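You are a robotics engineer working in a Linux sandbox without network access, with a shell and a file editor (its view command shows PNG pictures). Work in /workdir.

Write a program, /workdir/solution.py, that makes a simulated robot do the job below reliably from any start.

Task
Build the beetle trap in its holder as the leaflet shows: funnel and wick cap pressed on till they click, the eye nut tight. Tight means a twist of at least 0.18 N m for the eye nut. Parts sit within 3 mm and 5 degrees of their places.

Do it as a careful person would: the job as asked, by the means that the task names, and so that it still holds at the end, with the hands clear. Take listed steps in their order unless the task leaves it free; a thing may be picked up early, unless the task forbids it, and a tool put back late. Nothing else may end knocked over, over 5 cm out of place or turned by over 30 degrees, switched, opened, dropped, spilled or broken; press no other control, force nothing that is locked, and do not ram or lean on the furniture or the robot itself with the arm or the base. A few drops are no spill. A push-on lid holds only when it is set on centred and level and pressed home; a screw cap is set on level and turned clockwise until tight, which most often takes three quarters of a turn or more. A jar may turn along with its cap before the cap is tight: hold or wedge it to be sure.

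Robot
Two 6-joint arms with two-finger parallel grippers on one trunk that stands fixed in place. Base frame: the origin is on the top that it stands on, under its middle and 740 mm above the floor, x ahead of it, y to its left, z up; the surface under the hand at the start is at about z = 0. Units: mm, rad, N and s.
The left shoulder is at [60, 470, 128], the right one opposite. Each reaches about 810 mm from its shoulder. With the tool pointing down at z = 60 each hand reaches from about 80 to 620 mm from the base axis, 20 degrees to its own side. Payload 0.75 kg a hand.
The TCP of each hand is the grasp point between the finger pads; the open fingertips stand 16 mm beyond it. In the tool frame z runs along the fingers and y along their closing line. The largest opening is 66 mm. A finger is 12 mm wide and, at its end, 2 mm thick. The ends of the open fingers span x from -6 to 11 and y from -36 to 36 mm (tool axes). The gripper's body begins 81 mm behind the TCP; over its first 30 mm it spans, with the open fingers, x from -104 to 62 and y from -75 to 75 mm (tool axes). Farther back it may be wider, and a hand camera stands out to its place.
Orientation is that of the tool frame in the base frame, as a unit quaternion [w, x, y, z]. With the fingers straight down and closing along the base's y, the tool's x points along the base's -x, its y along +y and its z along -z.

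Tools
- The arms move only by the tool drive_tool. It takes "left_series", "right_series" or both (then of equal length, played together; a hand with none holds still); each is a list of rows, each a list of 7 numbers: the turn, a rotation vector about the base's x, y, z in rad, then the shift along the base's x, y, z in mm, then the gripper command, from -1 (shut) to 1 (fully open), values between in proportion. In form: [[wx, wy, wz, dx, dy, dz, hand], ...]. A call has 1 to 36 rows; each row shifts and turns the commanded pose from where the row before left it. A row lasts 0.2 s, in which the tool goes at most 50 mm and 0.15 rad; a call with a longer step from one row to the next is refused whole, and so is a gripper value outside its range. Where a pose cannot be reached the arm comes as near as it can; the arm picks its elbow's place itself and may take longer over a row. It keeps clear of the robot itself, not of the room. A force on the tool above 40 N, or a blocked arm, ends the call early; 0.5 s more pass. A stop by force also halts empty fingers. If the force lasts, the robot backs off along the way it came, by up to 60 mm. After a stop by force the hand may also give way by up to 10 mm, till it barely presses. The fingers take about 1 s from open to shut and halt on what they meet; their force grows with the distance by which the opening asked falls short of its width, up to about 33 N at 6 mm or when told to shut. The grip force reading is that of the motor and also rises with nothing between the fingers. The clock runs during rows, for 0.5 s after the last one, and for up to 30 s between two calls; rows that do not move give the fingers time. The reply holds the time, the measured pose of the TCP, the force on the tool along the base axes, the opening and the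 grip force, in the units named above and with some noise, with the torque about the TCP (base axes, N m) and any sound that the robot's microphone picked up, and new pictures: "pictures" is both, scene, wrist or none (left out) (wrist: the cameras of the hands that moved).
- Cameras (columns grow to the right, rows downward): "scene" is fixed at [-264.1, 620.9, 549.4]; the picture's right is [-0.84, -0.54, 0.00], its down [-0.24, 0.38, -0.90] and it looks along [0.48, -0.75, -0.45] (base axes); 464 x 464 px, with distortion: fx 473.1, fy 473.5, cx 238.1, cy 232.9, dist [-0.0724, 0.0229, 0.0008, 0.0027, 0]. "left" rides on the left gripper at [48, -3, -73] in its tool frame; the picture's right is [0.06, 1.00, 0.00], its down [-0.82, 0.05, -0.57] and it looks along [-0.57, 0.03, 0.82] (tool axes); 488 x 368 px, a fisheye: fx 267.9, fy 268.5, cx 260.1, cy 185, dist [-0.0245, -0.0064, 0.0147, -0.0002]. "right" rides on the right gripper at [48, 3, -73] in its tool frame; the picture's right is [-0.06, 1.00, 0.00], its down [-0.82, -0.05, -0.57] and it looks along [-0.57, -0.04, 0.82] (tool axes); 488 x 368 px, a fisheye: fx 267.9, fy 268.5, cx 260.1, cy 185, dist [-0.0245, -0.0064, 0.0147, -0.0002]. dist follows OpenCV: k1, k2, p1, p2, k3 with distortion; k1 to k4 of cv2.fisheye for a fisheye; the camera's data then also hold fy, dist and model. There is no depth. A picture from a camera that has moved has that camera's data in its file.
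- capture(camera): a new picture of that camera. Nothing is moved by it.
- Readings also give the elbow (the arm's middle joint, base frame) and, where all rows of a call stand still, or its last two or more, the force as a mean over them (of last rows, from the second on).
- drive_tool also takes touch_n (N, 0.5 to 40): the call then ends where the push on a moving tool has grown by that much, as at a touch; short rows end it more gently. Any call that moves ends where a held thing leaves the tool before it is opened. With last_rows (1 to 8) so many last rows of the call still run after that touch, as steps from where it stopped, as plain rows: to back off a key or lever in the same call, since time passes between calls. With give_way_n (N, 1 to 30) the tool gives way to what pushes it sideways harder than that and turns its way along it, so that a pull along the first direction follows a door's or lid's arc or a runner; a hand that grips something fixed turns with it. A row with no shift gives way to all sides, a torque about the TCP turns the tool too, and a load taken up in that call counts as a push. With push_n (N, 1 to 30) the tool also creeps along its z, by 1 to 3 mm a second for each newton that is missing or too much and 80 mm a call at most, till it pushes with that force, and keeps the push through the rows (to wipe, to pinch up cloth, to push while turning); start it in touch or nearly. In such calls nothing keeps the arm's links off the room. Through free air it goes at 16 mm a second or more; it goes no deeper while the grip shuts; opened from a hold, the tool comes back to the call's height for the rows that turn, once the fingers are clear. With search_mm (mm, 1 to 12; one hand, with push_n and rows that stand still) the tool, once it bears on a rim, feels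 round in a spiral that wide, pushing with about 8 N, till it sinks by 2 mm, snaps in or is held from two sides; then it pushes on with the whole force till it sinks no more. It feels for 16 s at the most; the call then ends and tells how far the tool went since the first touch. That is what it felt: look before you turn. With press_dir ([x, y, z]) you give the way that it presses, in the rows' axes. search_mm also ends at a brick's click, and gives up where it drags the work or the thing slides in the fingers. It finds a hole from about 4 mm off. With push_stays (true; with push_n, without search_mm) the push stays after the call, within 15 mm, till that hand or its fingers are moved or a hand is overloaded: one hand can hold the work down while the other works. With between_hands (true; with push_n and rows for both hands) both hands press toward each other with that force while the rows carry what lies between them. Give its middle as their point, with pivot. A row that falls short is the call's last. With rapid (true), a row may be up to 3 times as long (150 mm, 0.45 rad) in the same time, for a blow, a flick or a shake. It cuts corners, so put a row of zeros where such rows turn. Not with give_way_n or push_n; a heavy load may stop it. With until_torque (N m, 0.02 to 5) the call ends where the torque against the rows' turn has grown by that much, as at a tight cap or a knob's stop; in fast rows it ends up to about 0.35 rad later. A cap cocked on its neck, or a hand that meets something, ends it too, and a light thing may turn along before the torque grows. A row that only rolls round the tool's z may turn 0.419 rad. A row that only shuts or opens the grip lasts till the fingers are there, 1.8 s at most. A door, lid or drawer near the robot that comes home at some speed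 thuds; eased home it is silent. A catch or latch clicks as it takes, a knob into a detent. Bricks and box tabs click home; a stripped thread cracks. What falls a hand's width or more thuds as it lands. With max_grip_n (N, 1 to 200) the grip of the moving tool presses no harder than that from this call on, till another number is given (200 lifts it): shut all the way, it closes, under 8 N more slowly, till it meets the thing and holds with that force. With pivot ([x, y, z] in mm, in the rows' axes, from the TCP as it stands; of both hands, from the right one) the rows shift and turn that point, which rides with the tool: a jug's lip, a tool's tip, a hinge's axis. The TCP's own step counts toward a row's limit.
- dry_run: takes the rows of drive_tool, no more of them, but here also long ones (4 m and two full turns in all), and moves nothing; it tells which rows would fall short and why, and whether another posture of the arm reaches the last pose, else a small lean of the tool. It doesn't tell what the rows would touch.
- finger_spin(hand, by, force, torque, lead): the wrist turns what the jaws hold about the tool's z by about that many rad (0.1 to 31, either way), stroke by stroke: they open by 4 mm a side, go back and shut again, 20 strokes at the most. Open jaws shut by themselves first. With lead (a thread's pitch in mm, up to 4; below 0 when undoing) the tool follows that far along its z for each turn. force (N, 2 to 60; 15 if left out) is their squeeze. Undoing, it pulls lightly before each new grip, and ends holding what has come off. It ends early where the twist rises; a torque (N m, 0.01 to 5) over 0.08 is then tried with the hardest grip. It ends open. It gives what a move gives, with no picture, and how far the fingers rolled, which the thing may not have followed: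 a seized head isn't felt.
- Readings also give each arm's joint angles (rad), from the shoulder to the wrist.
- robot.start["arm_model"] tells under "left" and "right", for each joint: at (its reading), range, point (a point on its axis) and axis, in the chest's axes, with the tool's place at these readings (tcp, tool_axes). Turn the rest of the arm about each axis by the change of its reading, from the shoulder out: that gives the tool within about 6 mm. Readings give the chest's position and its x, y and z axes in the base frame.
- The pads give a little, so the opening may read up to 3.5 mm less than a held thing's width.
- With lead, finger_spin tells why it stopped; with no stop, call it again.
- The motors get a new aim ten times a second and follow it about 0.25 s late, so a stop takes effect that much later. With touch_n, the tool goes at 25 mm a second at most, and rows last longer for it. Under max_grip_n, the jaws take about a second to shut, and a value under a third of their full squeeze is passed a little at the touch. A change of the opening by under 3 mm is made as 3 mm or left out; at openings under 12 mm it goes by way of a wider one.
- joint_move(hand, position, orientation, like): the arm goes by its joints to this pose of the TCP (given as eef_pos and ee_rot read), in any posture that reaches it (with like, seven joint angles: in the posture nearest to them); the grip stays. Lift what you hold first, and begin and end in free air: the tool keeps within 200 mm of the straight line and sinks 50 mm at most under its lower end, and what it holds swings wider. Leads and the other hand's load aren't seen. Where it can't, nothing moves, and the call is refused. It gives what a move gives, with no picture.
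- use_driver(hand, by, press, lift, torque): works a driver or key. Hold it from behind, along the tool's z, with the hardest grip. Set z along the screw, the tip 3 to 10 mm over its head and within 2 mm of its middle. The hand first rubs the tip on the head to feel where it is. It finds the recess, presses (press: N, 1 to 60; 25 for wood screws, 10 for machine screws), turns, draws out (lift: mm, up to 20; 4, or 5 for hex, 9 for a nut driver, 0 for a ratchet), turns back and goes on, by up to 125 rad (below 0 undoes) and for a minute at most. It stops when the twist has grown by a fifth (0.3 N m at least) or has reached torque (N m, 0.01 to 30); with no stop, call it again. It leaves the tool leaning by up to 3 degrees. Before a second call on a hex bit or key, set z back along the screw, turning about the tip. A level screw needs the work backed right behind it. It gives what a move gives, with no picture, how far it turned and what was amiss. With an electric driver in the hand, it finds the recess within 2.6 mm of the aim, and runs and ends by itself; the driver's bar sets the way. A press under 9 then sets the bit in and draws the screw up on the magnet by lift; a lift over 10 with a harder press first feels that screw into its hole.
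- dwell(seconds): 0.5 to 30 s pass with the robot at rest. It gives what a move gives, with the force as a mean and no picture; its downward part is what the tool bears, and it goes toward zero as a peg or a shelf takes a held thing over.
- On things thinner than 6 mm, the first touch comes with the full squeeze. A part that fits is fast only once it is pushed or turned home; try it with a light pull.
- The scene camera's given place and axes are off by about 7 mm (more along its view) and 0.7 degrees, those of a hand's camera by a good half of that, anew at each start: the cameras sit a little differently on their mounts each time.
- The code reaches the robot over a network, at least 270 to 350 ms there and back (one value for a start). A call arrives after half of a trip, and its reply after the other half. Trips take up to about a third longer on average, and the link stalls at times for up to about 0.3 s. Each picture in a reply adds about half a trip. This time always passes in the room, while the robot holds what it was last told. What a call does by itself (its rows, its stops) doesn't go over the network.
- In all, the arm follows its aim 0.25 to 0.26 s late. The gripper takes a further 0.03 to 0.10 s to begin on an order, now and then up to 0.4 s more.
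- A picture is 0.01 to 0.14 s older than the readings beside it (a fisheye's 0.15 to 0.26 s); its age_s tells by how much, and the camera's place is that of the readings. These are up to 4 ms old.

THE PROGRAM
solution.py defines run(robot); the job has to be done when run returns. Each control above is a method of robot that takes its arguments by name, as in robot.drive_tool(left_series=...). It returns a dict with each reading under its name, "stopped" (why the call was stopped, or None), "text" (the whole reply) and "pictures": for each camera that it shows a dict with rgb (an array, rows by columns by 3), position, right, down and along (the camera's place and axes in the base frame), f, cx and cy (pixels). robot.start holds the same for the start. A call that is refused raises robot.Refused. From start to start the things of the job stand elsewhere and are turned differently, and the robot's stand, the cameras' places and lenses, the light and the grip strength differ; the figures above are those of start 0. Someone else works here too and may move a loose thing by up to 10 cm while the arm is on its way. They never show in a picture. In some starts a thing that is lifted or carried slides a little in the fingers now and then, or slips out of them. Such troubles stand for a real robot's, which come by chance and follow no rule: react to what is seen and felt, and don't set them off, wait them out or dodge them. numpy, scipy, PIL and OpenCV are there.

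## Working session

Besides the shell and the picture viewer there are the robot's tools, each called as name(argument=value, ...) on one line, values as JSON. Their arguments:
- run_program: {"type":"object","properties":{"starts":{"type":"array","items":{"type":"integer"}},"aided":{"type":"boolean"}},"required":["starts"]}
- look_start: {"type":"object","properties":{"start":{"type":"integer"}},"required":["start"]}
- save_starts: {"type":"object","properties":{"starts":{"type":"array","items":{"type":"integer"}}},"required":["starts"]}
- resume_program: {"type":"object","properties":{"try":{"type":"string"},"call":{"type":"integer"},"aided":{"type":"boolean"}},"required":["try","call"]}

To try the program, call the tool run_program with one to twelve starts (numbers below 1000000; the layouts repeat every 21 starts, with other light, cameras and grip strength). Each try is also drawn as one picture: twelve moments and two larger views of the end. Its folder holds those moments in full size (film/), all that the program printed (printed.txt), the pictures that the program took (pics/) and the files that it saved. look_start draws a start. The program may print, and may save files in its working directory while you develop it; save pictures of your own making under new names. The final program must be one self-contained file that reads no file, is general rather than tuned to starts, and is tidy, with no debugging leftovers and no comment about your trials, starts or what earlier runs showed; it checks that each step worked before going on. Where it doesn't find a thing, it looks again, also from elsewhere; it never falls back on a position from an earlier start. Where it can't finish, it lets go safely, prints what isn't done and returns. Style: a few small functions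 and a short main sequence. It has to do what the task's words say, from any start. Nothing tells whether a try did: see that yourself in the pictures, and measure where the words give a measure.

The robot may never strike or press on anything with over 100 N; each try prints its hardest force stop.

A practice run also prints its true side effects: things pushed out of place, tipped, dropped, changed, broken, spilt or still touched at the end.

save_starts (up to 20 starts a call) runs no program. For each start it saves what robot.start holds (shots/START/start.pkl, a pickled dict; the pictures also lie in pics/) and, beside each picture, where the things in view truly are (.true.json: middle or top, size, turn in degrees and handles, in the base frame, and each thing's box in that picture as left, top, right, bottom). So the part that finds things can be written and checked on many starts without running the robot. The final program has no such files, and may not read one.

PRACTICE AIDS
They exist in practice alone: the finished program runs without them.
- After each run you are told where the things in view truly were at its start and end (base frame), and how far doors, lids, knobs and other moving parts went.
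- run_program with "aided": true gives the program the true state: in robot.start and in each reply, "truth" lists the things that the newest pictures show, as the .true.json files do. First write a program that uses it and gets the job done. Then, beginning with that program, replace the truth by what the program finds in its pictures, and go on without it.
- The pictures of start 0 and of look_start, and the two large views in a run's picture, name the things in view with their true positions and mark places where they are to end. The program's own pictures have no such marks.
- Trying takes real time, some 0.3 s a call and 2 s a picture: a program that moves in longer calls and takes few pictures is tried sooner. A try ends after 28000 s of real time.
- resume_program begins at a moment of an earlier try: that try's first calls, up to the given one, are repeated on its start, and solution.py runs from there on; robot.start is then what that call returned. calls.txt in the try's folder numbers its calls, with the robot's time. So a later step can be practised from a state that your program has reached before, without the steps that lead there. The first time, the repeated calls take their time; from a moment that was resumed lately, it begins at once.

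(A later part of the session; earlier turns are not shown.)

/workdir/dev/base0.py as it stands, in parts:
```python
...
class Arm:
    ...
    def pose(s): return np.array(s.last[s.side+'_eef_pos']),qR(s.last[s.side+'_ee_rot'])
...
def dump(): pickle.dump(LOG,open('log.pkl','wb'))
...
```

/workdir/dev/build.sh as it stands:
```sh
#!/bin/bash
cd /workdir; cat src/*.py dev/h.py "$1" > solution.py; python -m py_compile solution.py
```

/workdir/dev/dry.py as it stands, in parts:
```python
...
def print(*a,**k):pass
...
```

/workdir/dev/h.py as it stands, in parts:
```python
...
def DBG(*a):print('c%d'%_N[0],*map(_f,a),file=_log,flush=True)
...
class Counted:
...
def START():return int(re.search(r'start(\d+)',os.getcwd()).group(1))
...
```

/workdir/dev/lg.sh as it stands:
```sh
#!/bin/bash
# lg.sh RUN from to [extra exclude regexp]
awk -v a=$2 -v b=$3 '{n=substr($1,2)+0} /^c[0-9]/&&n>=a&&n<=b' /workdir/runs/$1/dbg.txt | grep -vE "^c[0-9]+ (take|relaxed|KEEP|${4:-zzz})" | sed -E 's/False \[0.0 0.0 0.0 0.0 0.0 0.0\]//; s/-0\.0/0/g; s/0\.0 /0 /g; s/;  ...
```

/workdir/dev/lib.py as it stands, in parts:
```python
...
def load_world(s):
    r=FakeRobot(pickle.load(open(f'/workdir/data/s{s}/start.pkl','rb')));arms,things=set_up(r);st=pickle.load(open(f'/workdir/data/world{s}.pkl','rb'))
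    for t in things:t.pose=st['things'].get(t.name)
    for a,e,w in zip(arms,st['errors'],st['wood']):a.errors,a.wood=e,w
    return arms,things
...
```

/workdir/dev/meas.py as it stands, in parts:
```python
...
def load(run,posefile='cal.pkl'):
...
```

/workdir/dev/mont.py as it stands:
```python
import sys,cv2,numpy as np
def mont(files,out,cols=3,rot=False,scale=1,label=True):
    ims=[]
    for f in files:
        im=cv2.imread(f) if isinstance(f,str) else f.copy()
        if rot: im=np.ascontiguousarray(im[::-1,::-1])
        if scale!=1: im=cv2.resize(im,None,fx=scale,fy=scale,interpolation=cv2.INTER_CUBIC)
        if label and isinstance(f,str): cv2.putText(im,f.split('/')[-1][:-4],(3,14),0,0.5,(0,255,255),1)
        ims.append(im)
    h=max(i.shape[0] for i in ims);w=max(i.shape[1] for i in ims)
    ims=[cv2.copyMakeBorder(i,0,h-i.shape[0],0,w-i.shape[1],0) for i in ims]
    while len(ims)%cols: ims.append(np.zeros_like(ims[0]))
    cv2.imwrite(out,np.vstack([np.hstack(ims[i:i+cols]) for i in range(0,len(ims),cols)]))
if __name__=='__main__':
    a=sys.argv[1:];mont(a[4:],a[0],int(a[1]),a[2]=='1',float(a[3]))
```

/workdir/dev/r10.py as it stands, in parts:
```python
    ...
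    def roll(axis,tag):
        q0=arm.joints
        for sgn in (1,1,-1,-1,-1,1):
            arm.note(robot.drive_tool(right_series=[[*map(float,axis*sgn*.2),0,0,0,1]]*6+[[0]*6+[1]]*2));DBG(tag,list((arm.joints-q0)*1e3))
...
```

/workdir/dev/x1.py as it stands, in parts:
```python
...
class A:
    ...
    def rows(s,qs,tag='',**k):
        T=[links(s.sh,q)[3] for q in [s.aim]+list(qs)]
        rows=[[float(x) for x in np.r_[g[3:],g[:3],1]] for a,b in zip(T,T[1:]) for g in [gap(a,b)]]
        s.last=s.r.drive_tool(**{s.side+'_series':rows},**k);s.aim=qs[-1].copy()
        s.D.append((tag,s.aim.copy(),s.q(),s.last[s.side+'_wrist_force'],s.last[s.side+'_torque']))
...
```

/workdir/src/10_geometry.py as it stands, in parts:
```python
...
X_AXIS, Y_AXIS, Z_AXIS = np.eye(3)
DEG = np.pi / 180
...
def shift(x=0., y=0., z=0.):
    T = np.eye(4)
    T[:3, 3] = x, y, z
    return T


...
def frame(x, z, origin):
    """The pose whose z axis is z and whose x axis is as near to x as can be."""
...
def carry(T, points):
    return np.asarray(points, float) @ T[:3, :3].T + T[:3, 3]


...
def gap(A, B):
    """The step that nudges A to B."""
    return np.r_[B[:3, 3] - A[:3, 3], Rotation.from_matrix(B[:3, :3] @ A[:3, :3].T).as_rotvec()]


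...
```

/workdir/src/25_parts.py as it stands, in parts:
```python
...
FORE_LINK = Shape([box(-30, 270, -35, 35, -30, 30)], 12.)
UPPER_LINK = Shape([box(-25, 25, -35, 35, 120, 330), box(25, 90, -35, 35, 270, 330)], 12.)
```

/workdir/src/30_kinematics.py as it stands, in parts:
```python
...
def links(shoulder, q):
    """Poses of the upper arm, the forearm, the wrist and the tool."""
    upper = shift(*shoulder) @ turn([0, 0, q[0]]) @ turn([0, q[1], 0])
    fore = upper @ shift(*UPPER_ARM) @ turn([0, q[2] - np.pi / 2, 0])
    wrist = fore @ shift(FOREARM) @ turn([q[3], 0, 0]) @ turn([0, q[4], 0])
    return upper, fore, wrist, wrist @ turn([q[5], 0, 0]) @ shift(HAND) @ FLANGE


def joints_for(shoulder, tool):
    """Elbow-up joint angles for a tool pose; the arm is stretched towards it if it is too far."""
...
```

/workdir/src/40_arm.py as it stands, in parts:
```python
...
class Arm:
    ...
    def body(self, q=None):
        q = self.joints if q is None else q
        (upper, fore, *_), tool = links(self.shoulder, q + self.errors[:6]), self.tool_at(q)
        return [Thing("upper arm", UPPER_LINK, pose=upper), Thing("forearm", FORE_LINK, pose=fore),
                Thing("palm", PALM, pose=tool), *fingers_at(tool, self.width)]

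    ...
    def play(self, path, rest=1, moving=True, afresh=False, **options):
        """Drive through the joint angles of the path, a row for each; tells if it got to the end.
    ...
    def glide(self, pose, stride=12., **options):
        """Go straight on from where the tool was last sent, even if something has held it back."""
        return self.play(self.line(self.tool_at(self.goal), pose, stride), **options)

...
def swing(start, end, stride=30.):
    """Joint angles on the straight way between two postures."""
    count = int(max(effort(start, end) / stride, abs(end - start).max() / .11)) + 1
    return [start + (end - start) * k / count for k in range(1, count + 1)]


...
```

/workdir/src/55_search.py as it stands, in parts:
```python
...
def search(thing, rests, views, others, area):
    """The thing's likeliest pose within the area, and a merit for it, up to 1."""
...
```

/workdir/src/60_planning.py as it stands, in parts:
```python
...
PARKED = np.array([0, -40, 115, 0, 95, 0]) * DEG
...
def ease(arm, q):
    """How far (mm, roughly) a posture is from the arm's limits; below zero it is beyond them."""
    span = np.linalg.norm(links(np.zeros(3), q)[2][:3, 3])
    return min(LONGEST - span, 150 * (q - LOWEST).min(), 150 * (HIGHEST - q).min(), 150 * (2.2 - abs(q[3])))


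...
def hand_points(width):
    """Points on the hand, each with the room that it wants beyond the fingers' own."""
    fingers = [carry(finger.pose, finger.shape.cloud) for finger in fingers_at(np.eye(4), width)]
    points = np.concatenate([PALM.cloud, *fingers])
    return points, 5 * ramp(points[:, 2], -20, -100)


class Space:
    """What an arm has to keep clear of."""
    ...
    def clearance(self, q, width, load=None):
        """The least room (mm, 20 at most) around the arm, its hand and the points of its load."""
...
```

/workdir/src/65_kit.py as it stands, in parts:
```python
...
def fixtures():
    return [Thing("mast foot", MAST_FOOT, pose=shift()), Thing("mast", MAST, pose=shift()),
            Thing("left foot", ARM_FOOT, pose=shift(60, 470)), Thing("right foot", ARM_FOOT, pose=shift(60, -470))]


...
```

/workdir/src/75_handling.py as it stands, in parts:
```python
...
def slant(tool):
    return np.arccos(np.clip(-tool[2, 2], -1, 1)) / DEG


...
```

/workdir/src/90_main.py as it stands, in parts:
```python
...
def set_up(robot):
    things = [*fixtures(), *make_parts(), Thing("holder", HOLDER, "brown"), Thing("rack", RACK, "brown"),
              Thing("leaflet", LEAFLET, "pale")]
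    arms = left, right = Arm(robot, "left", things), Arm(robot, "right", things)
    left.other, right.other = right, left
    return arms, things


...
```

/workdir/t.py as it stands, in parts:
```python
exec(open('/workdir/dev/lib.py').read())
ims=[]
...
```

run_program(starts=[21,22,23,24,25,26,27,28,29,30,31,33], aided=true)

```text
start 21: the simulator could not run this start; take another

start 22: the simulator could not run this start; take another

start 23: the simulator could not run this start; take another

start 24: the simulator could not run this start; take another

start 25: the simulator could not run this start; take another

start 26: the simulator could not run this start; take another

start 27: the program did not end by itself; ended at 147 s after 56 calls; force stops 0; side effects: none; picture: runs/033_start27/film.png
truly, at the start (base frame, mm): catch jar middle [166.0, -38.0, 38.0], turned 152.0 degrees; drain strainer middle [437.0, -287.0, 29.0], turned 54.0 degrees; trap fin middle [337.0, 169.0, 70.0], turned 23.0 degrees; trap fin middle [355.0, 127.0, 70.0], turned 23.0 degrees; trap fin middle [372.0, 86.0, 70.0], turned 23.0 degrees; trap fin middle [390.0, 44.0, 70.0], turned 23.0 degrees; trap roof middle [367.0, -545.0, 12.0], turned -119.0 degrees; lure vial middle [453.0, -177.0, 30.0], turned -136.0 degrees; trap funnel middle [169.0, -208.0, 77.0], turned 144.0 degrees; eye nut middle [170.0, -326.0, 8.0], turned -142.0 degrees; wick cap middle [193.0, -566.0, 10.0], turned 110.0 degrees; trap leaflet middle [617.0, -174.0, 133.0], turned -95.0 degrees; fin rack middle [341.0, 97.0, 22.0], turned -67.0 degrees
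truly, at the end (base frame, mm): catch jar middle [166.0, -38.0, 38.0], turned 152.0 degrees; drain strainer middle [437.0, -287.0, 29.0], turned 54.0 degrees; trap fin middle [337.0, 169.0, 70.0], turned 23.0 degrees; trap fin middle [355.0, 127.0, 70.0], turned 23.0 degrees; trap fin middle [372.0, 86.0, 70.0], turned 23.0 degrees; trap fin middle [390.0, 44.0, 70.0], turned 23.0 degrees; trap roof middle [367.0, -545.0, 12.0], turned -119.0 degrees; lure vial middle [453.0, -177.0, 30.0], turned -136.0 degrees; trap funnel middle [169.0, -208.0, 77.0], turned 144.0 degrees; eye nut middle [170.0, -326.0, 8.0], turned -142.0 degrees; wick cap middle [193.0, -566.0, 10.0], turned 110.0 degrees

start 28: the simulator could not run this start; take another

start 29: the program ran to its end; ended at 1765 s after 522 calls; force stops 1, the hardest at 48 N; side effects: none; picture: runs/033_start29/film.png
truly, at the start (base frame, mm): catch jar middle [423.0, -53.0, 38.0], turned 56.0 degrees; drain strainer middle [410.0, 157.0, 29.0], turned -168.0 degrees; trap fin middle [241.0, 197.0, 70.0], turned 15.0 degrees; trap fin middle [252.0, 154.0, 70.0], turned 15.0 degrees; trap fin middle [264.0, 110.0, 70.0], turned 15.0 degrees; trap fin middle [275.0, 67.0, 70.0], turned 15.0 degrees; trap roof middle [340.0, -486.0, 12.0], turned -162.0 degrees; lure vial middle [156.0, -83.0, 30.0], turned -160.0 degrees; trap funnel middle [197.0, -283.0, 77.0], turned -76.0 degrees; eye nut middle [51.0, -299.0, 8.0], turned 80.0 degrees; wick cap middle [181.0, -400.0, 10.0], turned 101.0 degrees; trap leaflet middle [609.0, -192.0, 133.0], turned -100.0 degrees; fin rack middle [235.0, 126.0, 22.0], turned -75.0 degrees
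truly, at the end (base frame, mm): catch jar middle [290.0, -141.0, 46.0], turned -90.0 degrees; drain strainer middle [289.0, -140.0, 41.0], turned 89.0 degrees; trap fin middle [483.0, -146.0, 43.0], turned -72.0 degrees; trap fin middle [425.0, -133.0, 113.0], turned -174.0 degrees; trap fin middle [449.0, -79.0, 29.0], turned -27.0 degrees; trap fin middle [461.0, -120.0, 46.0], turned 27.0 degrees; trap roof middle [534.0, -106.0, 52.0], turned -89.0 degrees; lure vial middle [156.0, -83.0, 30.0], turned -160.0 degrees; trap funnel middle [440.0, -131.0, 77.0], turned 27.0 degrees; eye nut middle [51.0, -299.0, 8.0], turned 80.0 degrees; wick cap middle [181.0, -400.0, 10.0], turned 101.0 degrees; fin rack middle [235.0, 127.0, 22.0], turned -75.0 degrees
the funnel slipped out of the hand; trying again
the funnel is not to be seen; trying again
the hand missed the nut; trying again
the right arm finds no free way; trying again
the right arm was stopped on its way; trying again
the hand missed the nut; trying again
no hand can bring the nut to its place; trying again
no hand can bring the nut to its place; trying again
no hand can bring the nut to its place
Stopped: giving up
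Not fitted: nut, vial, cap

start 30: the simulator could not run this start; take another

start 31: the simulator could not run this start; take another

start 33: the simulator could not run this start; take another
```

```bash
cd /workdir; ls runs | grep 033; for d in runs/033_*; do echo $d $(ls $d | wc -l) $(tail -1 $d/calls.txt 2>/dev/null) "|" $(tail -c 200 $d/printed.txt 2>/dev/null | tr '\n' ' '); done; dmesg 2>/dev/null | tail -5; free -m | head -2; ps aux --sort=-rss | head -4 | cut -c1-200; grep CHECKPOINT runs/033_start29/dbg.txt
```

```text
033_start21
033_start22
033_start23
033_start24
033_start25
033_start26
033_start27
033_start28
033_start29
033_start30
033_start31
033_start33
runs/033_start21 6 |
runs/033_start22 6 |
runs/033_start23 8 |
runs/033_start24 6 |
runs/033_start25 6 |
runs/033_start26 6 |
runs/033_start27 9 56 147.0 s capture |
runs/033_start28 6 |
runs/033_start29 87 522 1764.4 s drive_tool | ng again no hand can bring the nut to its place; trying again no hand can bring the nut to its place; trying again no hand can bring the nut to its place Stopped: giving up Not fitted: nut, vial, cap
runs/033_start30 8 |
runs/033_start31 8 |
runs/033_start33 6 |
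               total        used        free      shared  buff/cache   available
Mem:            3984         351        3253          13         600        3633
USER       PID %CPU %MEM    VSZ   RSS TTY      STAT START   TIME COMMAND
root         1  0.5  0.3  65564 13396 ?        S<Ll 21:15   0:26 /process_api --firecracker-init --addr 0.0.0.0:2024 --max-ws-buffer-size 32768 --block-local-connections --log-vsock-port 5002 --contro
agent     7910  0.0  0.1   7112  4232 ?        R    22:28   0:00 ps aux --sort=-rss
c56 CHECKPOINT found t=139 real=668 cpu=62
c87 CHECKPOINT jar t=229 real=768 cpu=82
c143 CHECKPOINT strainer t=409 real=923 cpu=113
c293 CHECKPOINT funnel t=964 real=1348 cpu=170
c328 CHECKPOINT fin1 t=1067 real=1451 cpu=176
c361 CHECKPOINT fin2 t=1182 real=1559 cpu=183
c408 CHECKPOINT fin3 t=1334 real=1725 cpu=194
c452 CHECKPOINT fin4 t=1458 real=1852 cpu=205
c489 CHECKPOINT roof t=1567 real=1949 cpu=209
```

```bash
cd /workdir && sed -i 's/cut -c1-150/cut -c1-175/' dev/lg.sh; dev/lg.sh 033_start29 57 2000 "follow|press|CHECK|grip"
```

```text
c59 #2 recheck jar 81 [-1.0 0.5 -0.6 0.2 0.2 0.1] E<-2 -6 -2 t0 y-0> 0s
c74 #3 sight jar 73 72 [1.2 -0.2 1.3 0.1 -0.2 -0.4] E<-1 -5 -1 t0 y-1>  0s
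c74 measured jar [-1.0 -1.8 43.1 0.5 0.1 -0.4]
c87 #4 check jar 78 73 [-0.2 0.9 -0.7 0.1 0.2 0.1] E<-1 -4 -2 t0 y-1>  0s
c87 measured jar [-0.4 -0.4 -0.2 0.1 0.2 -0.1]
c87 over table strainer left [408.2 -17.6 0.0]
c91 #5 recheck strainer 74 [0.3 -0.6 -0.5 0.3 0.3 0.0] E<2 -7 -1 t0 y-1> 0s
c100 #6 watch_hold strainer 81 [-0.2 -0.1 0.8 -1.0 -0.1 -0.5] E<-1 -5 -0 t-1 y-1> 0s
c103 set down [-2.0 -0.5 0.5 -0.1 0.2 0.3]
c105 moves strainer ('right', 10)
c109 #7 recheck strainer 78 [-1.3 0.6 -0.8 0.3 0.5 -0.5] E<-0 -5 -1 t1 y-0> 0s
c124 #8 sight strainer 71 81 [0.7 -1.6 0.6 -0.2 -0.2 -0.1] E<-2 -5 0 t1 y-1> E<-1 -5 -1 t0 y-1> 0s
c124 measured strainer [-2.1 -2.3 86.1 -0.1 0.5 -0.1]
c143 #9 check strainer 45 88 [-1.3 -1.6 -0.4 0.1 0 -0.4] E<-2 -4 -1 t1 y0> E<-2 -5 -2 t0 y-1> 1s
c143 measured strainer [0.8 0.1 0.7 -0.5 -0.2 -0.3]
c143 moves funnel ('right', 15)
c148 #10 recheck funnel 75 [0.4 -0.4 0.3 0.3 -0.2 -0.2] E<-4 -3 -0 t-0 y0> 0s
c155 STOPPED stopped in row 5 (right hand): the held thing left the tool
c155 TROUBLE the funnel slipped out of the hand
c208 #12 shows_at funnel 15 [-0.8 0.7 -0.4 0 -0.8 0.5] E<-11 -32 80 t-11 y0> 1s
c208 find funnel 0.30 [186.3 -295.3 18.7] 53.76
c208 find funnel 0.31 [186.4 -295.9 18.9] 53.87
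c208 TROUBLE the funnel is not to be seen
c262 #14 shows_at funnel 13 [-0.3 0.3 -0.2 -0.3 -0.5 -0.1] E<-10 -33 81 t-11 y0> 1s
c262 find funnel 0.55 [188.9 -298.8 18.1] 53.64
c262 moves funnel ('right', 15)
c266 #15 recheck funnel 76 [0.3 1.2 -0.7 -0.2 -0.2 -1.1] E<-3 -3 -1 t-0 y0> 0s
c280 #16 sight funnel 70 79 [0.1 -0.4 -0.4 -0.3 2.2 0.1] E<-2 -5 -1 t-1 y-1> E<-1 -5 -1 t0 y-1> 0s
c280 measured funnel [0.2 -5.2 20.6 -2.2 -0.5 0.6]
c286 SOUND heard: snap
c293 #17 check funnel 74 76 [-0.5 0.2 -0.1 -0.2 0.2 0.5] E<-2 -4 -1 t0 y-0> E<-2 -5 -1 t0 y-1> 0s
c293 measured funnel [-1.1 -1.0 0.1 -0.2 0.1 0.5]
c293 moves fin 1 ('right', 25)
c298 #18 recheck fin 1 86 69 81 70 49 [0.5 1.4 0.1 0 0.3 0.1] E<1 -4 -1 t0 y-1> E<1 -3 -1 t0 y-1> 0s
c312 #19 sight fin 1 88 73 [0.4 -0.5 -0.2 -0.1 -0.3 -0.5] E<-1 -5 -1 t-0 y-1> E<-2 -5 -1 t0 y-1> 0s
c312 measured fin 1 [15.6 -2.4 38.8 -0.1 2.7 -0.9]
c328 #20 check fin 1 82 75 [-0.7 -0.1 -0.3 -0.4 0.5 0.1] E<-3 -6 -1 t0 y-1> E<-2 -4 -1 t0 y-2> 0s
c328 measured fin 1 [-0.7 -0.7 -1.2 -0.2 0.3 0.4]
c328 moves fin 2 ('left', 25)
c331 #21 recheck fin 2 43 61 80 51 [0.3 0.3 -0.3 0 -0.1 0.0] E<1 -4 -1 t0 y-1> E<2 -4 -1 t0 y-1> 1s
c344 #22 sight fin 2 70 70 70 [0.6 -0.6 0.4 0 0 0.3] E<-1 -4 -1 t0 y-0> E<-2 -4 -1 t0 y-1> 0s
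c344 measured fin 2 [15.4 -1.3 32.4 -0.2 2.0 -0.4]
c361 #23 check fin 2 79 70 71 [-1.5 0.8 -0.7 0 0 -0.5] E<-2 -5 0 t0 y-1> E<-2 -4 -1 t0 y-1> 0s
c361 measured fin 2 [0.4 0.7 0.7 0.1 -0.1 0.7]
c361 moves fin 3 ('left', 19) ('right', 5)
c366 #24 recheck fin 3 81 48 51 [0 -1.3 -1.0 0.3 -0.2 -0.2] E<2 -5 -2 t0 y-1> E<2 -4 -2 t0 y-1> 0s
c376 #25 recheck fin 3 87 [0.5 -0.5 0.2 0.4 0.1 -0.2] E<1 -6 -1 t0 y0> 0s
c392 #26 sight fin 3 72 71 56 74 [3.4 -0.6 -3.5 -0.1 -2.0 0.1] E<-2 -4 -0 t0 y-1> E<-2 -4 -1 t0 y-1> 0s
c392 measured fin 3 [10.2 2.0 35.5 0.5 4.2 -0.1]
c408 #27 check fin 3 81 63 66 66 [0.7 0 0.9 0.2 -0.1 -0.5] E<-2 -5 -1 t0 y-0> E<-2 -5 -1 t0 y-1> 0s
c408 measured fin 3 [-0.6 0 -0.2 0 0 -0.2]
c408 moves fin 4 ('left', 63) ('right', 5)
c411 #28 recheck fin 4 78 54 [0.3 0 -0.4 0.4 -0.3 0.1] E<2 -6 -3 t1 y-1> E<1 -5 -3 t1 y-1> 0s
c420 #29 recheck fin 4 60 [1.9 0.4 -0.3 0.5 0.3 0.1] E<2 -4 -2 t0 y0> 0s
c436 #30 sight fin 4 83 68 64 82 74 [-0.2 -0.7 3.1 -0.3 -0.7 0.3] E<-4 -5 -1 t0 y0> E<-2 -6 -1 t0 y-1> 1s
c436 measured fin 4 [15.9 -0.5 41.3 0 2.2 0]
c452 #31 check fin 4 70 67 80 76 83 [0.1 -1.1 0.2 0.1 0.3 1.5] E<-3 -6 -1 t1 y2> E<-3 -5 -1 t0 y-1> 0s
c452 measured fin 4 [0.6 0.2 -0.1 0.5 -0.4 1.5]
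c452 moves roof ('right', 0)
c456 #32 recheck roof 79 [0 -0.6 0.6 0 0 -0.3] E<-7 -5 -0 t0 y-0> 0s
c472 #33 sight roof 77 76 71 79 81 0 [-0.9 0 -0.9 0.1 -0.3 0.2] E<-3 -5 -2 t0 y-1> E<-3 -5 -2 t0 y-1> 0s
c472 measured roof [1.8 -1.3 40.6 -0.1 -0.2 -0.1]
c479 stud [-0.4 0.2 0.0] 0.98 [0.5 1.4 15.7 0.4 -0.1 -0.2]
c489 #34 check roof 81 57 34 71 58 0 [0.8 -0.6 0.2 0.4 0.1 -0.5] E<-2 -5 -1 t0 y-1> E<-2 -5 -1 t0 y-1> 0s
c489 measured roof [-0.1 0.4 -0.2 -0.1 0.1 -0.3]
c489 moves nut ('right', 50)
c494 #35 recheck nut 76 [-3.1 -0.2 -0.6 -0.1 0.1 0.3] E<-8 -1 -0 t-0 y0> 0s
c501 TROUBLE the hand missed the nut
c503 SOUND heard: pop
c504 SOUND heard: thud
c504 moves nut ('right', 65)
c504 TROUBLE the right arm finds no free way
c507 moves nut ('right', 65)
c509 STOPPED stopped in row 25 (right hand): the force on the tool passed its limit at 48 N 
c509 TROUBLE the right arm was stopped on its way
c511 moves nut ('right', 65)
c514 EVENT roof truly off by [245.5 38.7 -194.1] tilt 138
c514 EVENT funnel truly off by [151.4 13.8 -95.5] tilt 60
c514 #36 recheck nut 62 [2.9 1.0 -1.2 -19.1 4.4 6.6] E<-5 -0 -1 t1 y0> 0s
c521 TROUBLE the hand missed the nut
c521 TROUBLE no hand can bring the nut to its place
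c521 TROUBLE no hand can bring the nut to its place
c521 TROUBLE no hand can bring the nut to its place
c521 Traceback (most recent call last):
```

View /workdir/m.png

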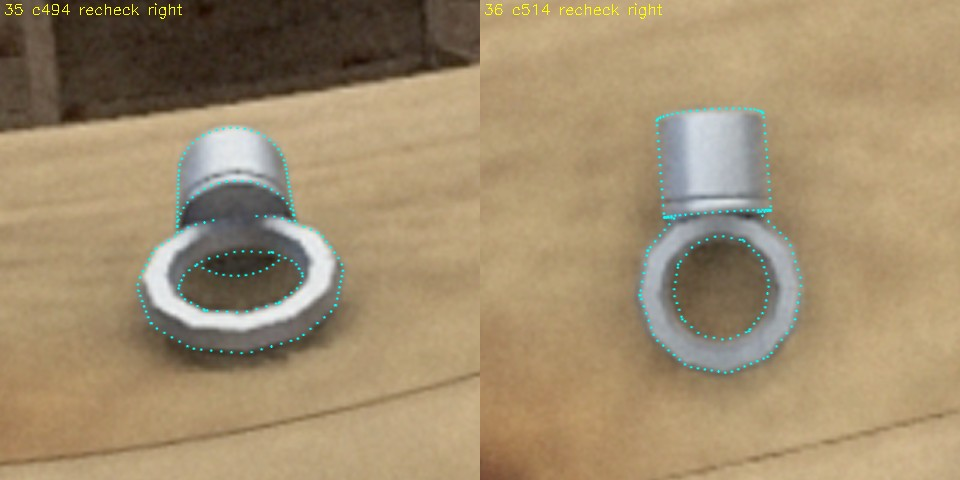

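```bash
cd /workdir && cat > dev/y2.py <<'E'
def run(robot):
    try:
        robot=Counted(robot);arms,things=set_up(robot);L,R=arms
        for a in arms:a.glide(shift(z=max(0.,300-a.pose[2,3]))@a.pose)
        for a in arms[::-1]:a.play(swing(a.goal,PARKED))
        def dry(a,qs):
            T=links(a.shoulder,a.aim)[3];rows=[]
            for q in qs:
                N=links(a.shoulder,q)[3];rows.append([*map(float,np.roll(gap(T,N),3)),1.]);T=N
            r=robot.dry_run(**{a.side+'_series':rows});return r
        q0=np.array([33.1,0.1,145.4,38.5,79.,-162.])*DEG;q1=np.array([45.8,6.1,154.1,51.5,64.6,-167.8])*DEG
        r=dry(R,[*np.linspace(PARKED,q0,8)[1:],*np.linspace(q0,q1,6)[1:]]);DBG(str(r))
        r=dry(R,[q1]);DBG(str(r))
        r=dry(R,[PARKED+.1]);DBG(str(r))
        for q in ([0,-20,150,0,90,0],[0,-20,160,0,110,0],[90,-10,100,0,90,0],[100,10,60,0,100,0]):
            r=dry(R,list(np.linspace(PARKED,np.array(q)*DEG,9)[1:]));DBG(q,str(r))
        R.play(swing(R.goal,np.array([0,-35,160,0,100,0])*DEG));DBG(R.reply['text'],R.joints/DEG)
        R.play([]);DBG(R.reply['text'],R.joints/DEG)
    except Exception:DBG(traceback.format_exc())
E
dev/build.sh dev/y2.py
```

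```text
(no output)
```

run_program(starts=[29], aided=true)

```text
start 29: the program ran to its end; ended at 18 s after 13 calls; force stops 0; side effects: none; picture: runs/034_start29/film.png
truly, at the start (base frame, mm): catch jar middle [423.0, -53.0, 38.0], turned 56.0 degrees; drain strainer middle [410.0, 157.0, 29.0], turned -168.0 degrees; trap fin middle [241.0, 197.0, 70.0], turned 15.0 degrees; trap fin middle [252.0, 154.0, 70.0], turned 15.0 degrees; trap fin middle [264.0, 110.0, 70.0], turned 15.0 degrees; trap fin middle [275.0, 67.0, 70.0], turned 15.0 degrees; trap roof middle [340.0, -486.0, 12.0], turned -162.0 degrees; lure vial middle [156.0, -83.0, 30.0], turned -160.0 degrees; trap funnel middle [197.0, -283.0, 77.0], turned -76.0 degrees; eye nut middle [51.0, -299.0, 8.0], turned 80.0 degrees; wick cap middle [181.0, -400.0, 10.0], turned 101.0 degrees; trap leaflet middle [609.0, -192.0, 133.0], turned -100.0 degrees; fin rack middle [235.0, 126.0, 22.0], turned -75.0 degrees
truly, at the end (base frame, mm): catch jar middle [423.0, -53.0, 38.0], turned 56.0 degrees; drain strainer middle [410.0, 157.0, 29.0], turned -168.0 degrees; trap fin middle [241.0, 197.0, 70.0], turned 15.0 degrees; trap fin middle [252.0, 154.0, 70.0], turned 15.0 degrees; trap fin middle [264.0, 110.0, 70.0], turned 15.0 degrees; trap fin middle [275.0, 67.0, 70.0], turned 15.0 degrees; trap roof middle [340.0, -486.0, 12.0], turned -162.0 degrees; lure vial middle [156.0, -83.0, 30.0], turned -160.0 degrees; trap funnel middle [197.0, -283.0, 77.0], turned -76.0 degrees; eye nut middle [51.0, -299.0, 8.0], turned 80.0 degrees; wick cap middle [181.0, -400.0, 10.0], turned 101.0 degrees; fin rack middle [235.0, 126.0, 22.0], turned -75.0 degrees
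```

```bash
cd /workdir && cut -c1-1100 runs/034_start29/dbg.txt | grep -v "^left_\|^chest"
```

```text
c5 {'stopped': None, 'text': "right hand would fall short: row 9, 10, 11, 12 (row 9: the arm would meet the robot's body; short by 15.0 mm and 0.0 rad; no clear posture reaches the last pose from here; it does with the tool turned by [-0.14, -0.175, 0.122] rad about the base axes)", 'right hand would fall short': "row 9, 10, 11, 12 (row 9: the arm would meet the robot's body; short by 15.0 mm and 0.0 rad; no clear posture reaches the last pose from here; it does with the tool turned by [-0.14, -0.175, 0.122] rad about the base axes)", 'truth': [{'name': 'catch jar', 'centre': [423.0, -53.0, 38.0], 'size': [54.0, 54.0, 75.0], 'yaw': 56.0, 'tilt': 0, 'foot_top_z': [0.0, 75.0]}, {'name': 'drain strainer', 'centre': [410.0, 157.0, 29.0], 'size': [45.0, 45.0, 58.0], 'yaw': -168.0, 'tilt': 0, 'foot_top_z': [0.0, 58.0]}, {'name': 'trap fin', 'centre': [241.0, 197.0, 70.0], 'size': [66.0, 3.0, 124.0], 'yaw': 15.0, 'tilt': 0, 'foot_top_z': [8.0, 132.0]}, {'name': 'trap fin', 'centre': [252.0, 154.0, 70.0], 'size': [66.0, 3.0, 124.0], 'yaw': 15.0, 'tilt': 0, 'foot_top_z': [8.0, 132.0]}, {'name
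c6 {'stopped': None, 'text': "right hand would fall short: row 1 (row 1: the arm would meet the robot's body; short by 170.0 mm and 1.361 rad; no clear posture reaches the last pose from here; it does with the tool turned by [-0.14, -0.175, 0.122] rad about the base axes)", 'right hand would fall short': "row 1 (row 1: the arm would meet the robot's body; short by 170.0 mm and 1.361 rad; no clear posture reaches the last pose from here; it does with the tool turned by [-0.14, -0.175, 0.122] rad about the base axes)", 'truth': [{'name': 'catch jar', 'centre': [423.0, -53.0, 38.0], 'size': [54.0, 54.0, 75.0], 'yaw': 56.0, 'tilt': 0, 'foot_top_z': [0.0, 75.0]}, {'name': 'drain strainer', 'centre': [410.0, 157.0, 29.0], 'size': [45.0, 45.0, 58.0], 'yaw': -168.0, 'tilt': 0, 'foot_top_z': [0.0, 58.0]}, {'name': 'trap fin', 'centre': [241.0, 197.0, 70.0], 'size': [66.0, 3.0, 124.0], 'yaw': 15.0, 'tilt': 0, 'foot_top_z': [8.0, 132.0]}, {'name': 'trap fin', 'centre': [252.0, 154.0, 70.0], 'size': [66.0, 3.0, 124.0], 'yaw': 15.0, 'tilt': 0, 'foot_top_z': [8.0, 132.0]}, {'name': 'trap fin', 'ce
c7 {'stopped': None, 'text': 'every row is in reach', 'every row is in reach': '', 'truth': [{'name': 'catch jar', 'centre': [423.0, -53.0, 38.0], 'size': [54.0, 54.0, 75.0], 'yaw': 56.0, 'tilt': 0, 'foot_top_z': [0.0, 75.0]}, {'name': 'drain strainer', 'centre': [410.0, 157.0, 29.0], 'size': [45.0, 45.0, 58.0], 'yaw': -168.0, 'tilt': 0, 'foot_top_z': [0.0, 58.0]}, {'name': 'trap fin', 'centre': [241.0, 197.0, 70.0], 'size': [66.0, 3.0, 124.0], 'yaw': 15.0, 'tilt': 0, 'foot_top_z': [8.0, 132.0]}, {'name': 'trap fin', 'centre': [252.0, 154.0, 70.0], 'size': [66.0, 3.0, 124.0], 'yaw': 15.0, 'tilt': 0, 'foot_top_z': [8.0, 132.0]}, {'name': 'trap fin', 'centre': [264.0, 110.0, 70.0], 'size': [66.0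, 3.0, 124.0], 'yaw': 15.0, 'tilt': 0, 'foot_top_z': [8.0, 132.0]}, {'name': 'trap fin', 'centre': [275.0, 67.0, 70.0], 'size': [66.0, 3.0, 124.0], 'yaw': 15.0, 'tilt': 0, 'foot_top_z': [8.0, 132.0]}, {'name': 'trap roof', 'centre': [340.0, -486.0, 12.0], 'size': [157.0, 157.0, 24.0], 'yaw': -162.0, 'tilt': 0, 'foot_top_z': [0.0, 24.0]}, {'name': 'lure vial', 'centre': [156.0, -83.0, 30.0], 'siz
c8 [0.0 -20.0 150.0 0.0 90.0 0.0] {'stopped': None, 'text': "right hand would fall short: row 7, 8 (row 7: the arm would meet the robot's body; short by 10.0 mm and 0.035 rad; no clear posture reaches the last pose from here)", 'right hand would fall short': "row 7, 8 (row 7: the arm would meet the robot's body; short by 10.0 mm and 0.035 rad; no clear posture reaches the last pose from here)", 'truth': [{'name': 'catch jar', 'centre': [423.0, -53.0, 38.0], 'size': [54.0, 54.0, 75.0], 'yaw': 56.0, 'tilt': 0, 'foot_top_z': [0.0, 75.0]}, {'name': 'drain strainer', 'centre': [410.0, 157.0, 29.0], 'size': [45.0, 45.0, 58.0], 'yaw': -168.0, 'tilt': 0, 'foot_top_z': [0.0, 58.0]}, {'name': 'trap fin', 'centre': [241.0, 197.0, 70.0], 'size': [66.0, 3.0, 124.0], 'yaw': 15.0, 'tilt': 0, 'foot_top_z': [8.0, 132.0]}, {'name': 'trap fin', 'centre': [252.0, 154.0, 70.0], 'size': [66.0, 3.0, 124.0], 'yaw': 15.0, 'tilt': 0, 'foot_top_z': [8.0, 132.0]}, {'name': 'trap fin', 'centre': [264.0, 110.0, 70.0], 'size': [66.0, 3.0, 124.0], 'yaw': 15.0, 'tilt': 0, 'foot_top_z': [8.0, 132.0]}, {'name': 'trap 
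c9 [0.0 -20.0 160.0 0.0 110.0 0.0] {'stopped': None, 'text': "right hand would fall short: row 6, 7, 8 (row 6: the arm would meet the robot's body; short by 34.0 mm and 0.175 rad; no clear posture reaches the last pose from here)", 'right hand would fall short': "row 6, 7, 8 (row 6: the arm would meet the robot's body; short by 34.0 mm and 0.175 rad; no clear posture reaches the last pose from here)", 'truth': [{'name': 'catch jar', 'centre': [423.0, -53.0, 38.0], 'size': [54.0, 54.0, 75.0], 'yaw': 56.0, 'tilt': 0, 'foot_top_z': [0.0, 75.0]}, {'name': 'drain strainer', 'centre': [410.0, 157.0, 29.0], 'size': [45.0, 45.0, 58.0], 'yaw': -168.0, 'tilt': 0, 'foot_top_z': [0.0, 58.0]}, {'name': 'trap fin', 'centre': [241.0, 197.0, 70.0], 'size': [66.0, 3.0, 124.0], 'yaw': 15.0, 'tilt': 0, 'foot_top_z': [8.0, 132.0]}, {'name': 'trap fin', 'centre': [252.0, 154.0, 70.0], 'size': [66.0, 3.0, 124.0], 'yaw': 15.0, 'tilt': 0, 'foot_top_z': [8.0, 132.0]}, {'name': 'trap fin', 'centre': [264.0, 110.0, 70.0], 'size': [66.0, 3.0, 124.0], 'yaw': 15.0, 'tilt': 0, 'foot_top_z': [8.0, 132.0]}, {'name':
c10 [90.0 -10.0 100.0 0.0 90.0 0.0] {'stopped': None, 'text': 'every row is in reach', 'every row is in reach': '', 'truth': [{'name': 'catch jar', 'centre': [423.0, -53.0, 38.0], 'size': [54.0, 54.0, 75.0], 'yaw': 56.0, 'tilt': 0, 'foot_top_z': [0.0, 75.0]}, {'name': 'drain strainer', 'centre': [410.0, 157.0, 29.0], 'size': [45.0, 45.0, 58.0], 'yaw': -168.0, 'tilt': 0, 'foot_top_z': [0.0, 58.0]}, {'name': 'trap fin', 'centre': [241.0, 197.0, 70.0], 'size': [66.0, 3.0, 124.0], 'yaw': 15.0, 'tilt': 0, 'foot_top_z': [8.0, 132.0]}, {'name': 'trap fin', 'centre': [252.0, 154.0, 70.0], 'size': [66.0, 3.0, 124.0], 'yaw': 15.0, 'tilt': 0, 'foot_top_z': [8.0, 132.0]}, {'name': 'trap fin', 'centre':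 [264.0, 110.0, 70.0], 'size': [66.0, 3.0, 124.0], 'yaw': 15.0, 'tilt': 0, 'foot_top_z': [8.0, 132.0]}, {'name': 'trap fin', 'centre': [275.0, 67.0, 70.0], 'size': [66.0, 3.0, 124.0], 'yaw': 15.0, 'tilt': 0, 'foot_top_z': [8.0, 132.0]}, {'name': 'trap roof', 'centre': [340.0, -486.0, 12.0], 'size': [157.0, 157.0, 24.0], 'yaw': -162.0, 'tilt': 0, 'foot_top_z': [0.0, 24.0]}, {'name': 'lure vial', 'ce
c11 [100.0 10.0 60.0 0.0 100.0 0.0] {'stopped': None, 'text': 'every row is in reach', 'every row is in reach': '', 'truth': [{'name': 'catch jar', 'centre': [423.0, -53.0, 38.0], 'size': [54.0, 54.0, 75.0], 'yaw': 56.0, 'tilt': 0, 'foot_top_z': [0.0, 75.0]}, {'name': 'drain strainer', 'centre': [410.0, 157.0, 29.0], 'size': [45.0, 45.0, 58.0], 'yaw': -168.0, 'tilt': 0, 'foot_top_z': [0.0, 58.0]}, {'name': 'trap fin', 'centre': [241.0, 197.0, 70.0], 'size': [66.0, 3.0, 124.0], 'yaw': 15.0, 'tilt': 0, 'foot_top_z': [8.0, 132.0]}, {'name': 'trap fin', 'centre': [252.0, 154.0, 70.0], 'size': [66.0, 3.0, 124.0], 'yaw': 15.0, 'tilt': 0, 'foot_top_z': [8.0, 132.0]}, {'name': 'trap fin', 'centre': [264.0, 110.0, 70.0], 'size': [66.0, 3.0, 124.0], 'yaw': 15.0, 'tilt': 0, 'foot_top_z': [8.0, 132.0]}, {'name': 'trap fin', 'centre': [275.0, 67.0, 70.0], 'size': [66.0, 3.0, 124.0], 'yaw': 15.0, 'tilt': 0, 'foot_top_z': [8.0, 132.0]}, {'name': 'trap roof', 'centre': [340.0, -486.0, 12.0], 'size': [157.0, 157.0, 24.0], 'yaw': -162.0, 'tilt': 0, 'foot_top_z': [0.0, 24.0]}, {'name': 'lure vial', 'ce
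c12 t: 16.5
right_eef_pos: [123.8, -472.7, 131.7]
right_ee_rot: [-0.23, 0.0, 0.973, -0.002]
right_wrist_force: [0.5, -0.1, 1.9]
right_torque: [-0.01, -0.3, 0.02]
right_grip_width: 66.0
right_gripper_force: 0.1
right_joint angles: [-0.012, -0.641, 0.0, 2.529, -0.009, 1.717, -0.01]
right_elbow: [-71.0, -468.1, 404.0]
right hand out of reach, approached as far as the arm can: row 8 (row 8: the arm would meet the robot's body; short by 15.0 mm and 0.052 rad)
right joints allow a turn about the tool's z of: [0.0, -0.524]
c13 t: 17.5
right_eef_pos: [123.2, -472.5, 132.0]
right_ee_rot: [-0.232, 0.0, 0.973, -0.002]
right_wrist_force: [-0.4, 0.7, 2.9]
right_mean force: [0.32, 0.48, 2.56]
right_torque: [-0.05, -0.28, 0.0]
right_grip_width: 66.0
right_gripper_force: 0.0
right_joint angles: [-0.012, -0.641, 0.0, 2.529, -0.01, 1.721, -0.01]
right_elbow: [-71.0, -468.1, 404.0]
right joints allow a turn about the tool's z of: [0.0, -0.524]
```

```bash
cd /workdir && cat > dev/y3.py <<'E'
def run(robot):
    try:
        robot=Counted(robot);arms,things=set_up(robot);rng=np.random.default_rng(START());out=[]
        for a in arms:a.glide(shift(z=max(0.,300-a.pose[2,3]))@a.pose)
        for a in arms[::-1]:a.play(swing(a.goal,PARKED))
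        while len(out)<700:
            a=arms[len(out)%2];k=rng.uniform()
            c=a.shoulder[:2] if k<.45 else np.zeros(2) if k<.8 else np.array([250,0])
            p=np.r_[c+rng.uniform([-120,-260],[300,260]),rng.uniform(10,380)]
            T=frame(rng.normal(size=3),rng.normal(size=3)*.8-Z_AXIS,p);q=joints_for(a.shoulder,T)
            if ease(a,q)<0 or slant(T)>120:continue
            qs=np.linspace(a.aim,q,33);qs=qs[[6,11,14,*range(16,33)]];T=links(a.shoulder,a.aim)[3];rows=[]
            for q in qs:
                N=links(a.shoulder,q)[3];rows.append([*map(float,np.roll(gap(T,N),3)),1.]);T=N
            try:out.append((a.side,qs,robot.dry_run(**{a.side+'_series':rows})['text']))
            except robot.Refused:pass
        pickle.dump(out,open('dry.pkl','wb'))
    except Exception:DBG(traceback.format_exc())
E
dev/build.sh dev/y3.py
```

```text
(no output)
```

run_program(starts=[29,27], aided=true)

```text
start 29: the program ran to its end; ended at 230 s after 704 calls; force stops 0; side effects: none; picture: runs/035_start29/film.png
truly, at the start (base frame, mm): catch jar middle [423.0, -53.0, 38.0], turned 56.0 degrees; drain strainer middle [410.0, 157.0, 29.0], turned -168.0 degrees; trap fin middle [241.0, 197.0, 70.0], turned 15.0 degrees; trap fin middle [252.0, 154.0, 70.0], turned 15.0 degrees; trap fin middle [264.0, 110.0, 70.0], turned 15.0 degrees; trap fin middle [275.0, 67.0, 70.0], turned 15.0 degrees; trap roof middle [340.0, -486.0, 12.0], turned -162.0 degrees; lure vial middle [156.0, -83.0, 30.0], turned -160.0 degrees; trap funnel middle [197.0, -283.0, 77.0], turned -76.0 degrees; eye nut middle [51.0, -299.0, 8.0], turned 80.0 degrees; wick cap middle [181.0, -400.0, 10.0], turned 101.0 degrees; trap leaflet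 middle [609.0, -192.0, 133.0], turned -100.0 degrees; fin rack middle [235.0, 126.0, 22.0], turned -75.0 degrees
truly, at the end (base frame, mm): catch jar middle [423.0, -53.0, 38.0], turned 56.0 degrees; drain strainer middle [410.0, 157.0, 29.0], turned -168.0 degrees; trap fin middle [241.0, 197.0, 70.0], turned 15.0 degrees; trap fin middle [252.0, 154.0, 70.0], turned 15.0 degrees; trap fin middle [264.0, 110.0, 70.0], turned 15.0 degrees; trap fin middle [275.0, 67.0, 70.0], turned 15.0 degrees; trap roof middle [340.0, -486.0, 12.0], turned -162.0 degrees; lure vial middle [156.0, -83.0, 30.0], turned -160.0 degrees; trap funnel middle [197.0, -283.0, 77.0], turned -76.0 degrees; eye nut middle [51.0, -299.0, 8.0], turned 80.0 degrees; wick cap middle [181.0, -400.0, 10.0], turned 101.0 degrees; fin rack middle [235.0, 126.0, 22.0], turned -75.0 degrees

start 27: the program ran to its end; ended at 280 s after 704 calls; force stops 0; side effects: none; picture: runs/035_start27/film.png
truly, at the start (base frame, mm): catch jar middle [166.0, -38.0, 38.0], turned 152.0 degrees; drain strainer middle [437.0, -287.0, 29.0], turned 54.0 degrees; trap fin middle [337.0, 169.0, 70.0], turned 23.0 degrees; trap fin middle [355.0, 127.0, 70.0], turned 23.0 degrees; trap fin middle [372.0, 86.0, 70.0], turned 23.0 degrees; trap fin middle [390.0, 44.0, 70.0], turned 23.0 degrees; trap roof middle [367.0, -545.0, 12.0], turned -119.0 degrees; lure vial middle [453.0, -177.0, 30.0], turned -136.0 degrees; trap funnel middle [169.0, -208.0, 77.0], turned 144.0 degrees; eye nut middle [170.0, -326.0, 8.0], turned -142.0 degrees; wick cap middle [193.0, -566.0, 10.0], turned 110.0 degrees; trap leaflet middle [617.0, -174.0, 133.0], turned -95.0 degrees; fin rack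 middle [341.0, 97.0, 22.0], turned -67.0 degrees
truly, at the end (base frame, mm): catch jar middle [166.0, -38.0, 38.0], turned 152.0 degrees; drain strainer middle [437.0, -287.0, 29.0], turned 54.0 degrees; trap fin middle [337.0, 169.0, 70.0], turned 23.0 degrees; trap fin middle [355.0, 127.0, 70.0], turned 23.0 degrees; trap fin middle [372.0, 86.0, 70.0], turned 23.0 degrees; trap fin middle [390.0, 44.0, 70.0], turned 23.0 degrees; trap roof middle [367.0, -545.0, 12.0], turned -119.0 degrees; lure vial middle [453.0, -177.0, 30.0], turned -136.0 degrees; trap funnel middle [169.0, -208.0, 77.0], turned 144.0 degrees; eye nut middle [170.0, -326.0, 8.0], turned -142.0 degrees; wick cap middle [193.0, -566.0, 10.0], turned 110.0 degrees
```

```bash
cd /workdir && cat > dev/g3.py <<'E'
exec(open('/workdir/dev/lib.py').read())
D=sum((pickle.load(open(f'runs/035_start{s}/dry.pkl','rb')) for s in (27,29)),[])
arms,things=load_world(0);things[:]=fixtures()
for a in arms:a.errors*=0;a.read=links(a.shoulder,PARKED)[3]
S=[];why=collections.Counter()
for side,qs,t in D:
    m=re.search(r'\(row (\d+): ([^;]*)',t);n=int(m.group(1))-1 if m else len(qs);w=m and re.sub(r'[-\d.]+','#',m.group(2));why[w]+=1
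    S+=[(side,q,0) for q in qs[max(0,n-4):n]]
    if m:S.append((side,qs[n],w))
print(why)
pickle.dump(S,open('data/selfhit.pkl','wb'))
trees={t.name:cKDTree(carry(t.pose,t.shape.cloud)) for t in things};sp={a:Space(a) for a in arms};rows=[]
for side,q,w in S:
    a=arms[side=='right'];u,f,wr,T=links(a.shoulder,q);hand=carry(T,hand_points(66)[0]);link=np.r_[carry(f,FORE_LINK.cloud),carry(u,UPPER_LINK.cloud)]
    ot=cKDTree(np.concatenate([carry(t.pose,t.shape.cloud) for t in a.other.body()])) if side not in trees else trees[side];trees[side]=ot
    d=[min(99,trees[k].query(P,distance_upper_bound=99)[0].min()) for k,P in ((side+' foot',hand),('mast foot',hand),('mast',hand),('mast',link),(side,np.r_[hand,link]))]
    d.append(min(99,cKDTree(carry(u,UPPER_LINK.cloud)).query(hand,distance_upper_bound=99)[0].min()))
    rows.append((w,sp[a].clearance(q,66),d,q))
for k,n in enumerate('foot mastfoot mast mast-link other upper'.split()):
    sel=[(r[2][k],bool(r[0])) for r in rows if np.argmin(r[2])==k and r[2][k]<99]
    print(n,' '.join('%d:%d/%d'%(b,sum(f for d,f in sel if b<=d<b+5),sum(1 for d,f in sel if b<=d<b+5)) for b in range(0,80,5)))
for r in [r for r in rows if r[0] and min(r[2])>35][:25]:print(r[0],round(r[1]),np.round(r[2]),np.round(r[3]/DEG))
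E
export OMP_NUM_THREADS=1 OPENBLAS_NUM_THREADS=1; python dev/g3.py
```

```text
Counter({None: 1203, "the arm would meet the robot's body": 197})
foot 0:79/374 5:12/86 10:3/66 15:4/54 20:7/68 25:6/66 30:8/80 35:4/90 40:1/82 45:4/82 50:0/77 55:0/111 60:0/70 65:0/74 70:0/84 75:0/70
mastfoot 0:19/39 5:0/6 10:0/6 15:0/10 20:0/9 25:0/7 30:0/15 35:0/8 40:0/12 45:0/10 50:0/15 55:0/12 60:0/15 65:0/14 70:0/15 75:0/15
mast 0:46/150 5:0/34 10:0/36 15:0/26 20:0/34 25:0/31 30:0/25 35:0/33 40:0/28 45:0/27 50:0/34 55:0/28 60:0/28 65:0/24 70:0/29 75:0/22
mast-link 0:3/7 5:1/2 10:0/3 15:0/0 20:0/0 25:0/1 30:0/2 35:0/2 40:0/1 45:0/0 50:0/1 55:0/1 60:0/2 65:0/3 70:0/1 75:0/0
other 0:0/0 5:0/0 10:0/0 15:0/0 20:0/0 25:0/0 30:0/0 35:0/0 40:0/0 45:0/0 50:0/0 55:0/0 60:0/0 65:0/0 70:0/0 75:0/0
upper 0:0/0 5:0/0 10:0/0 15:0/0 20:0/0 25:0/0 30:0/0 35:0/0 40:0/0 45:0/0 50:0/0 55:0/0 60:0/0 65:0/0 70:0/0 75:0/0
the arm would meet the robot's body 19 [38. 99. 99. 99. 99. 99.] [ 114.    4.  134.   -1.   84. -122.]
the arm would meet the robot's body 20 [36. 99. 99. 99. 99. 99.] [ 92.  -8. 137.  -0.  86. -48.]
the arm would meet the robot's body 20 [49. 99. 99. 99. 99. 99.] [-44.  -0. 134.  14.  97. -38.]
the arm would meet the robot's body 14 [42. 99. 99. 99. 99. 99.] [-30.   9. 133.  17. 104. -51.]
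the arm would meet the robot's body 20 [35. 99. 99. 99. 99. 99.] [-34. -10. 139.   6.  83. -74.]
the arm would meet the robot's body 20 [47. 99. 99. 99. 99. 99.] [ 55.   2. 134. -16.  89. -30.]
the arm would meet the robot's body 20 [47. 99. 99. 99. 99. 99.] [ 48.  -4. 136.  -6.  81. -72.]
the arm would meet the robot's body 20 [36. 99. 99. 99. 99. 99.] [101. -13. 139.  10.  83. -88.]
the arm would meet the robot's body 20 [47. 99. 99. 99. 99. 99.] [ 28.  -5. 136.   7.  92. -22.]
```

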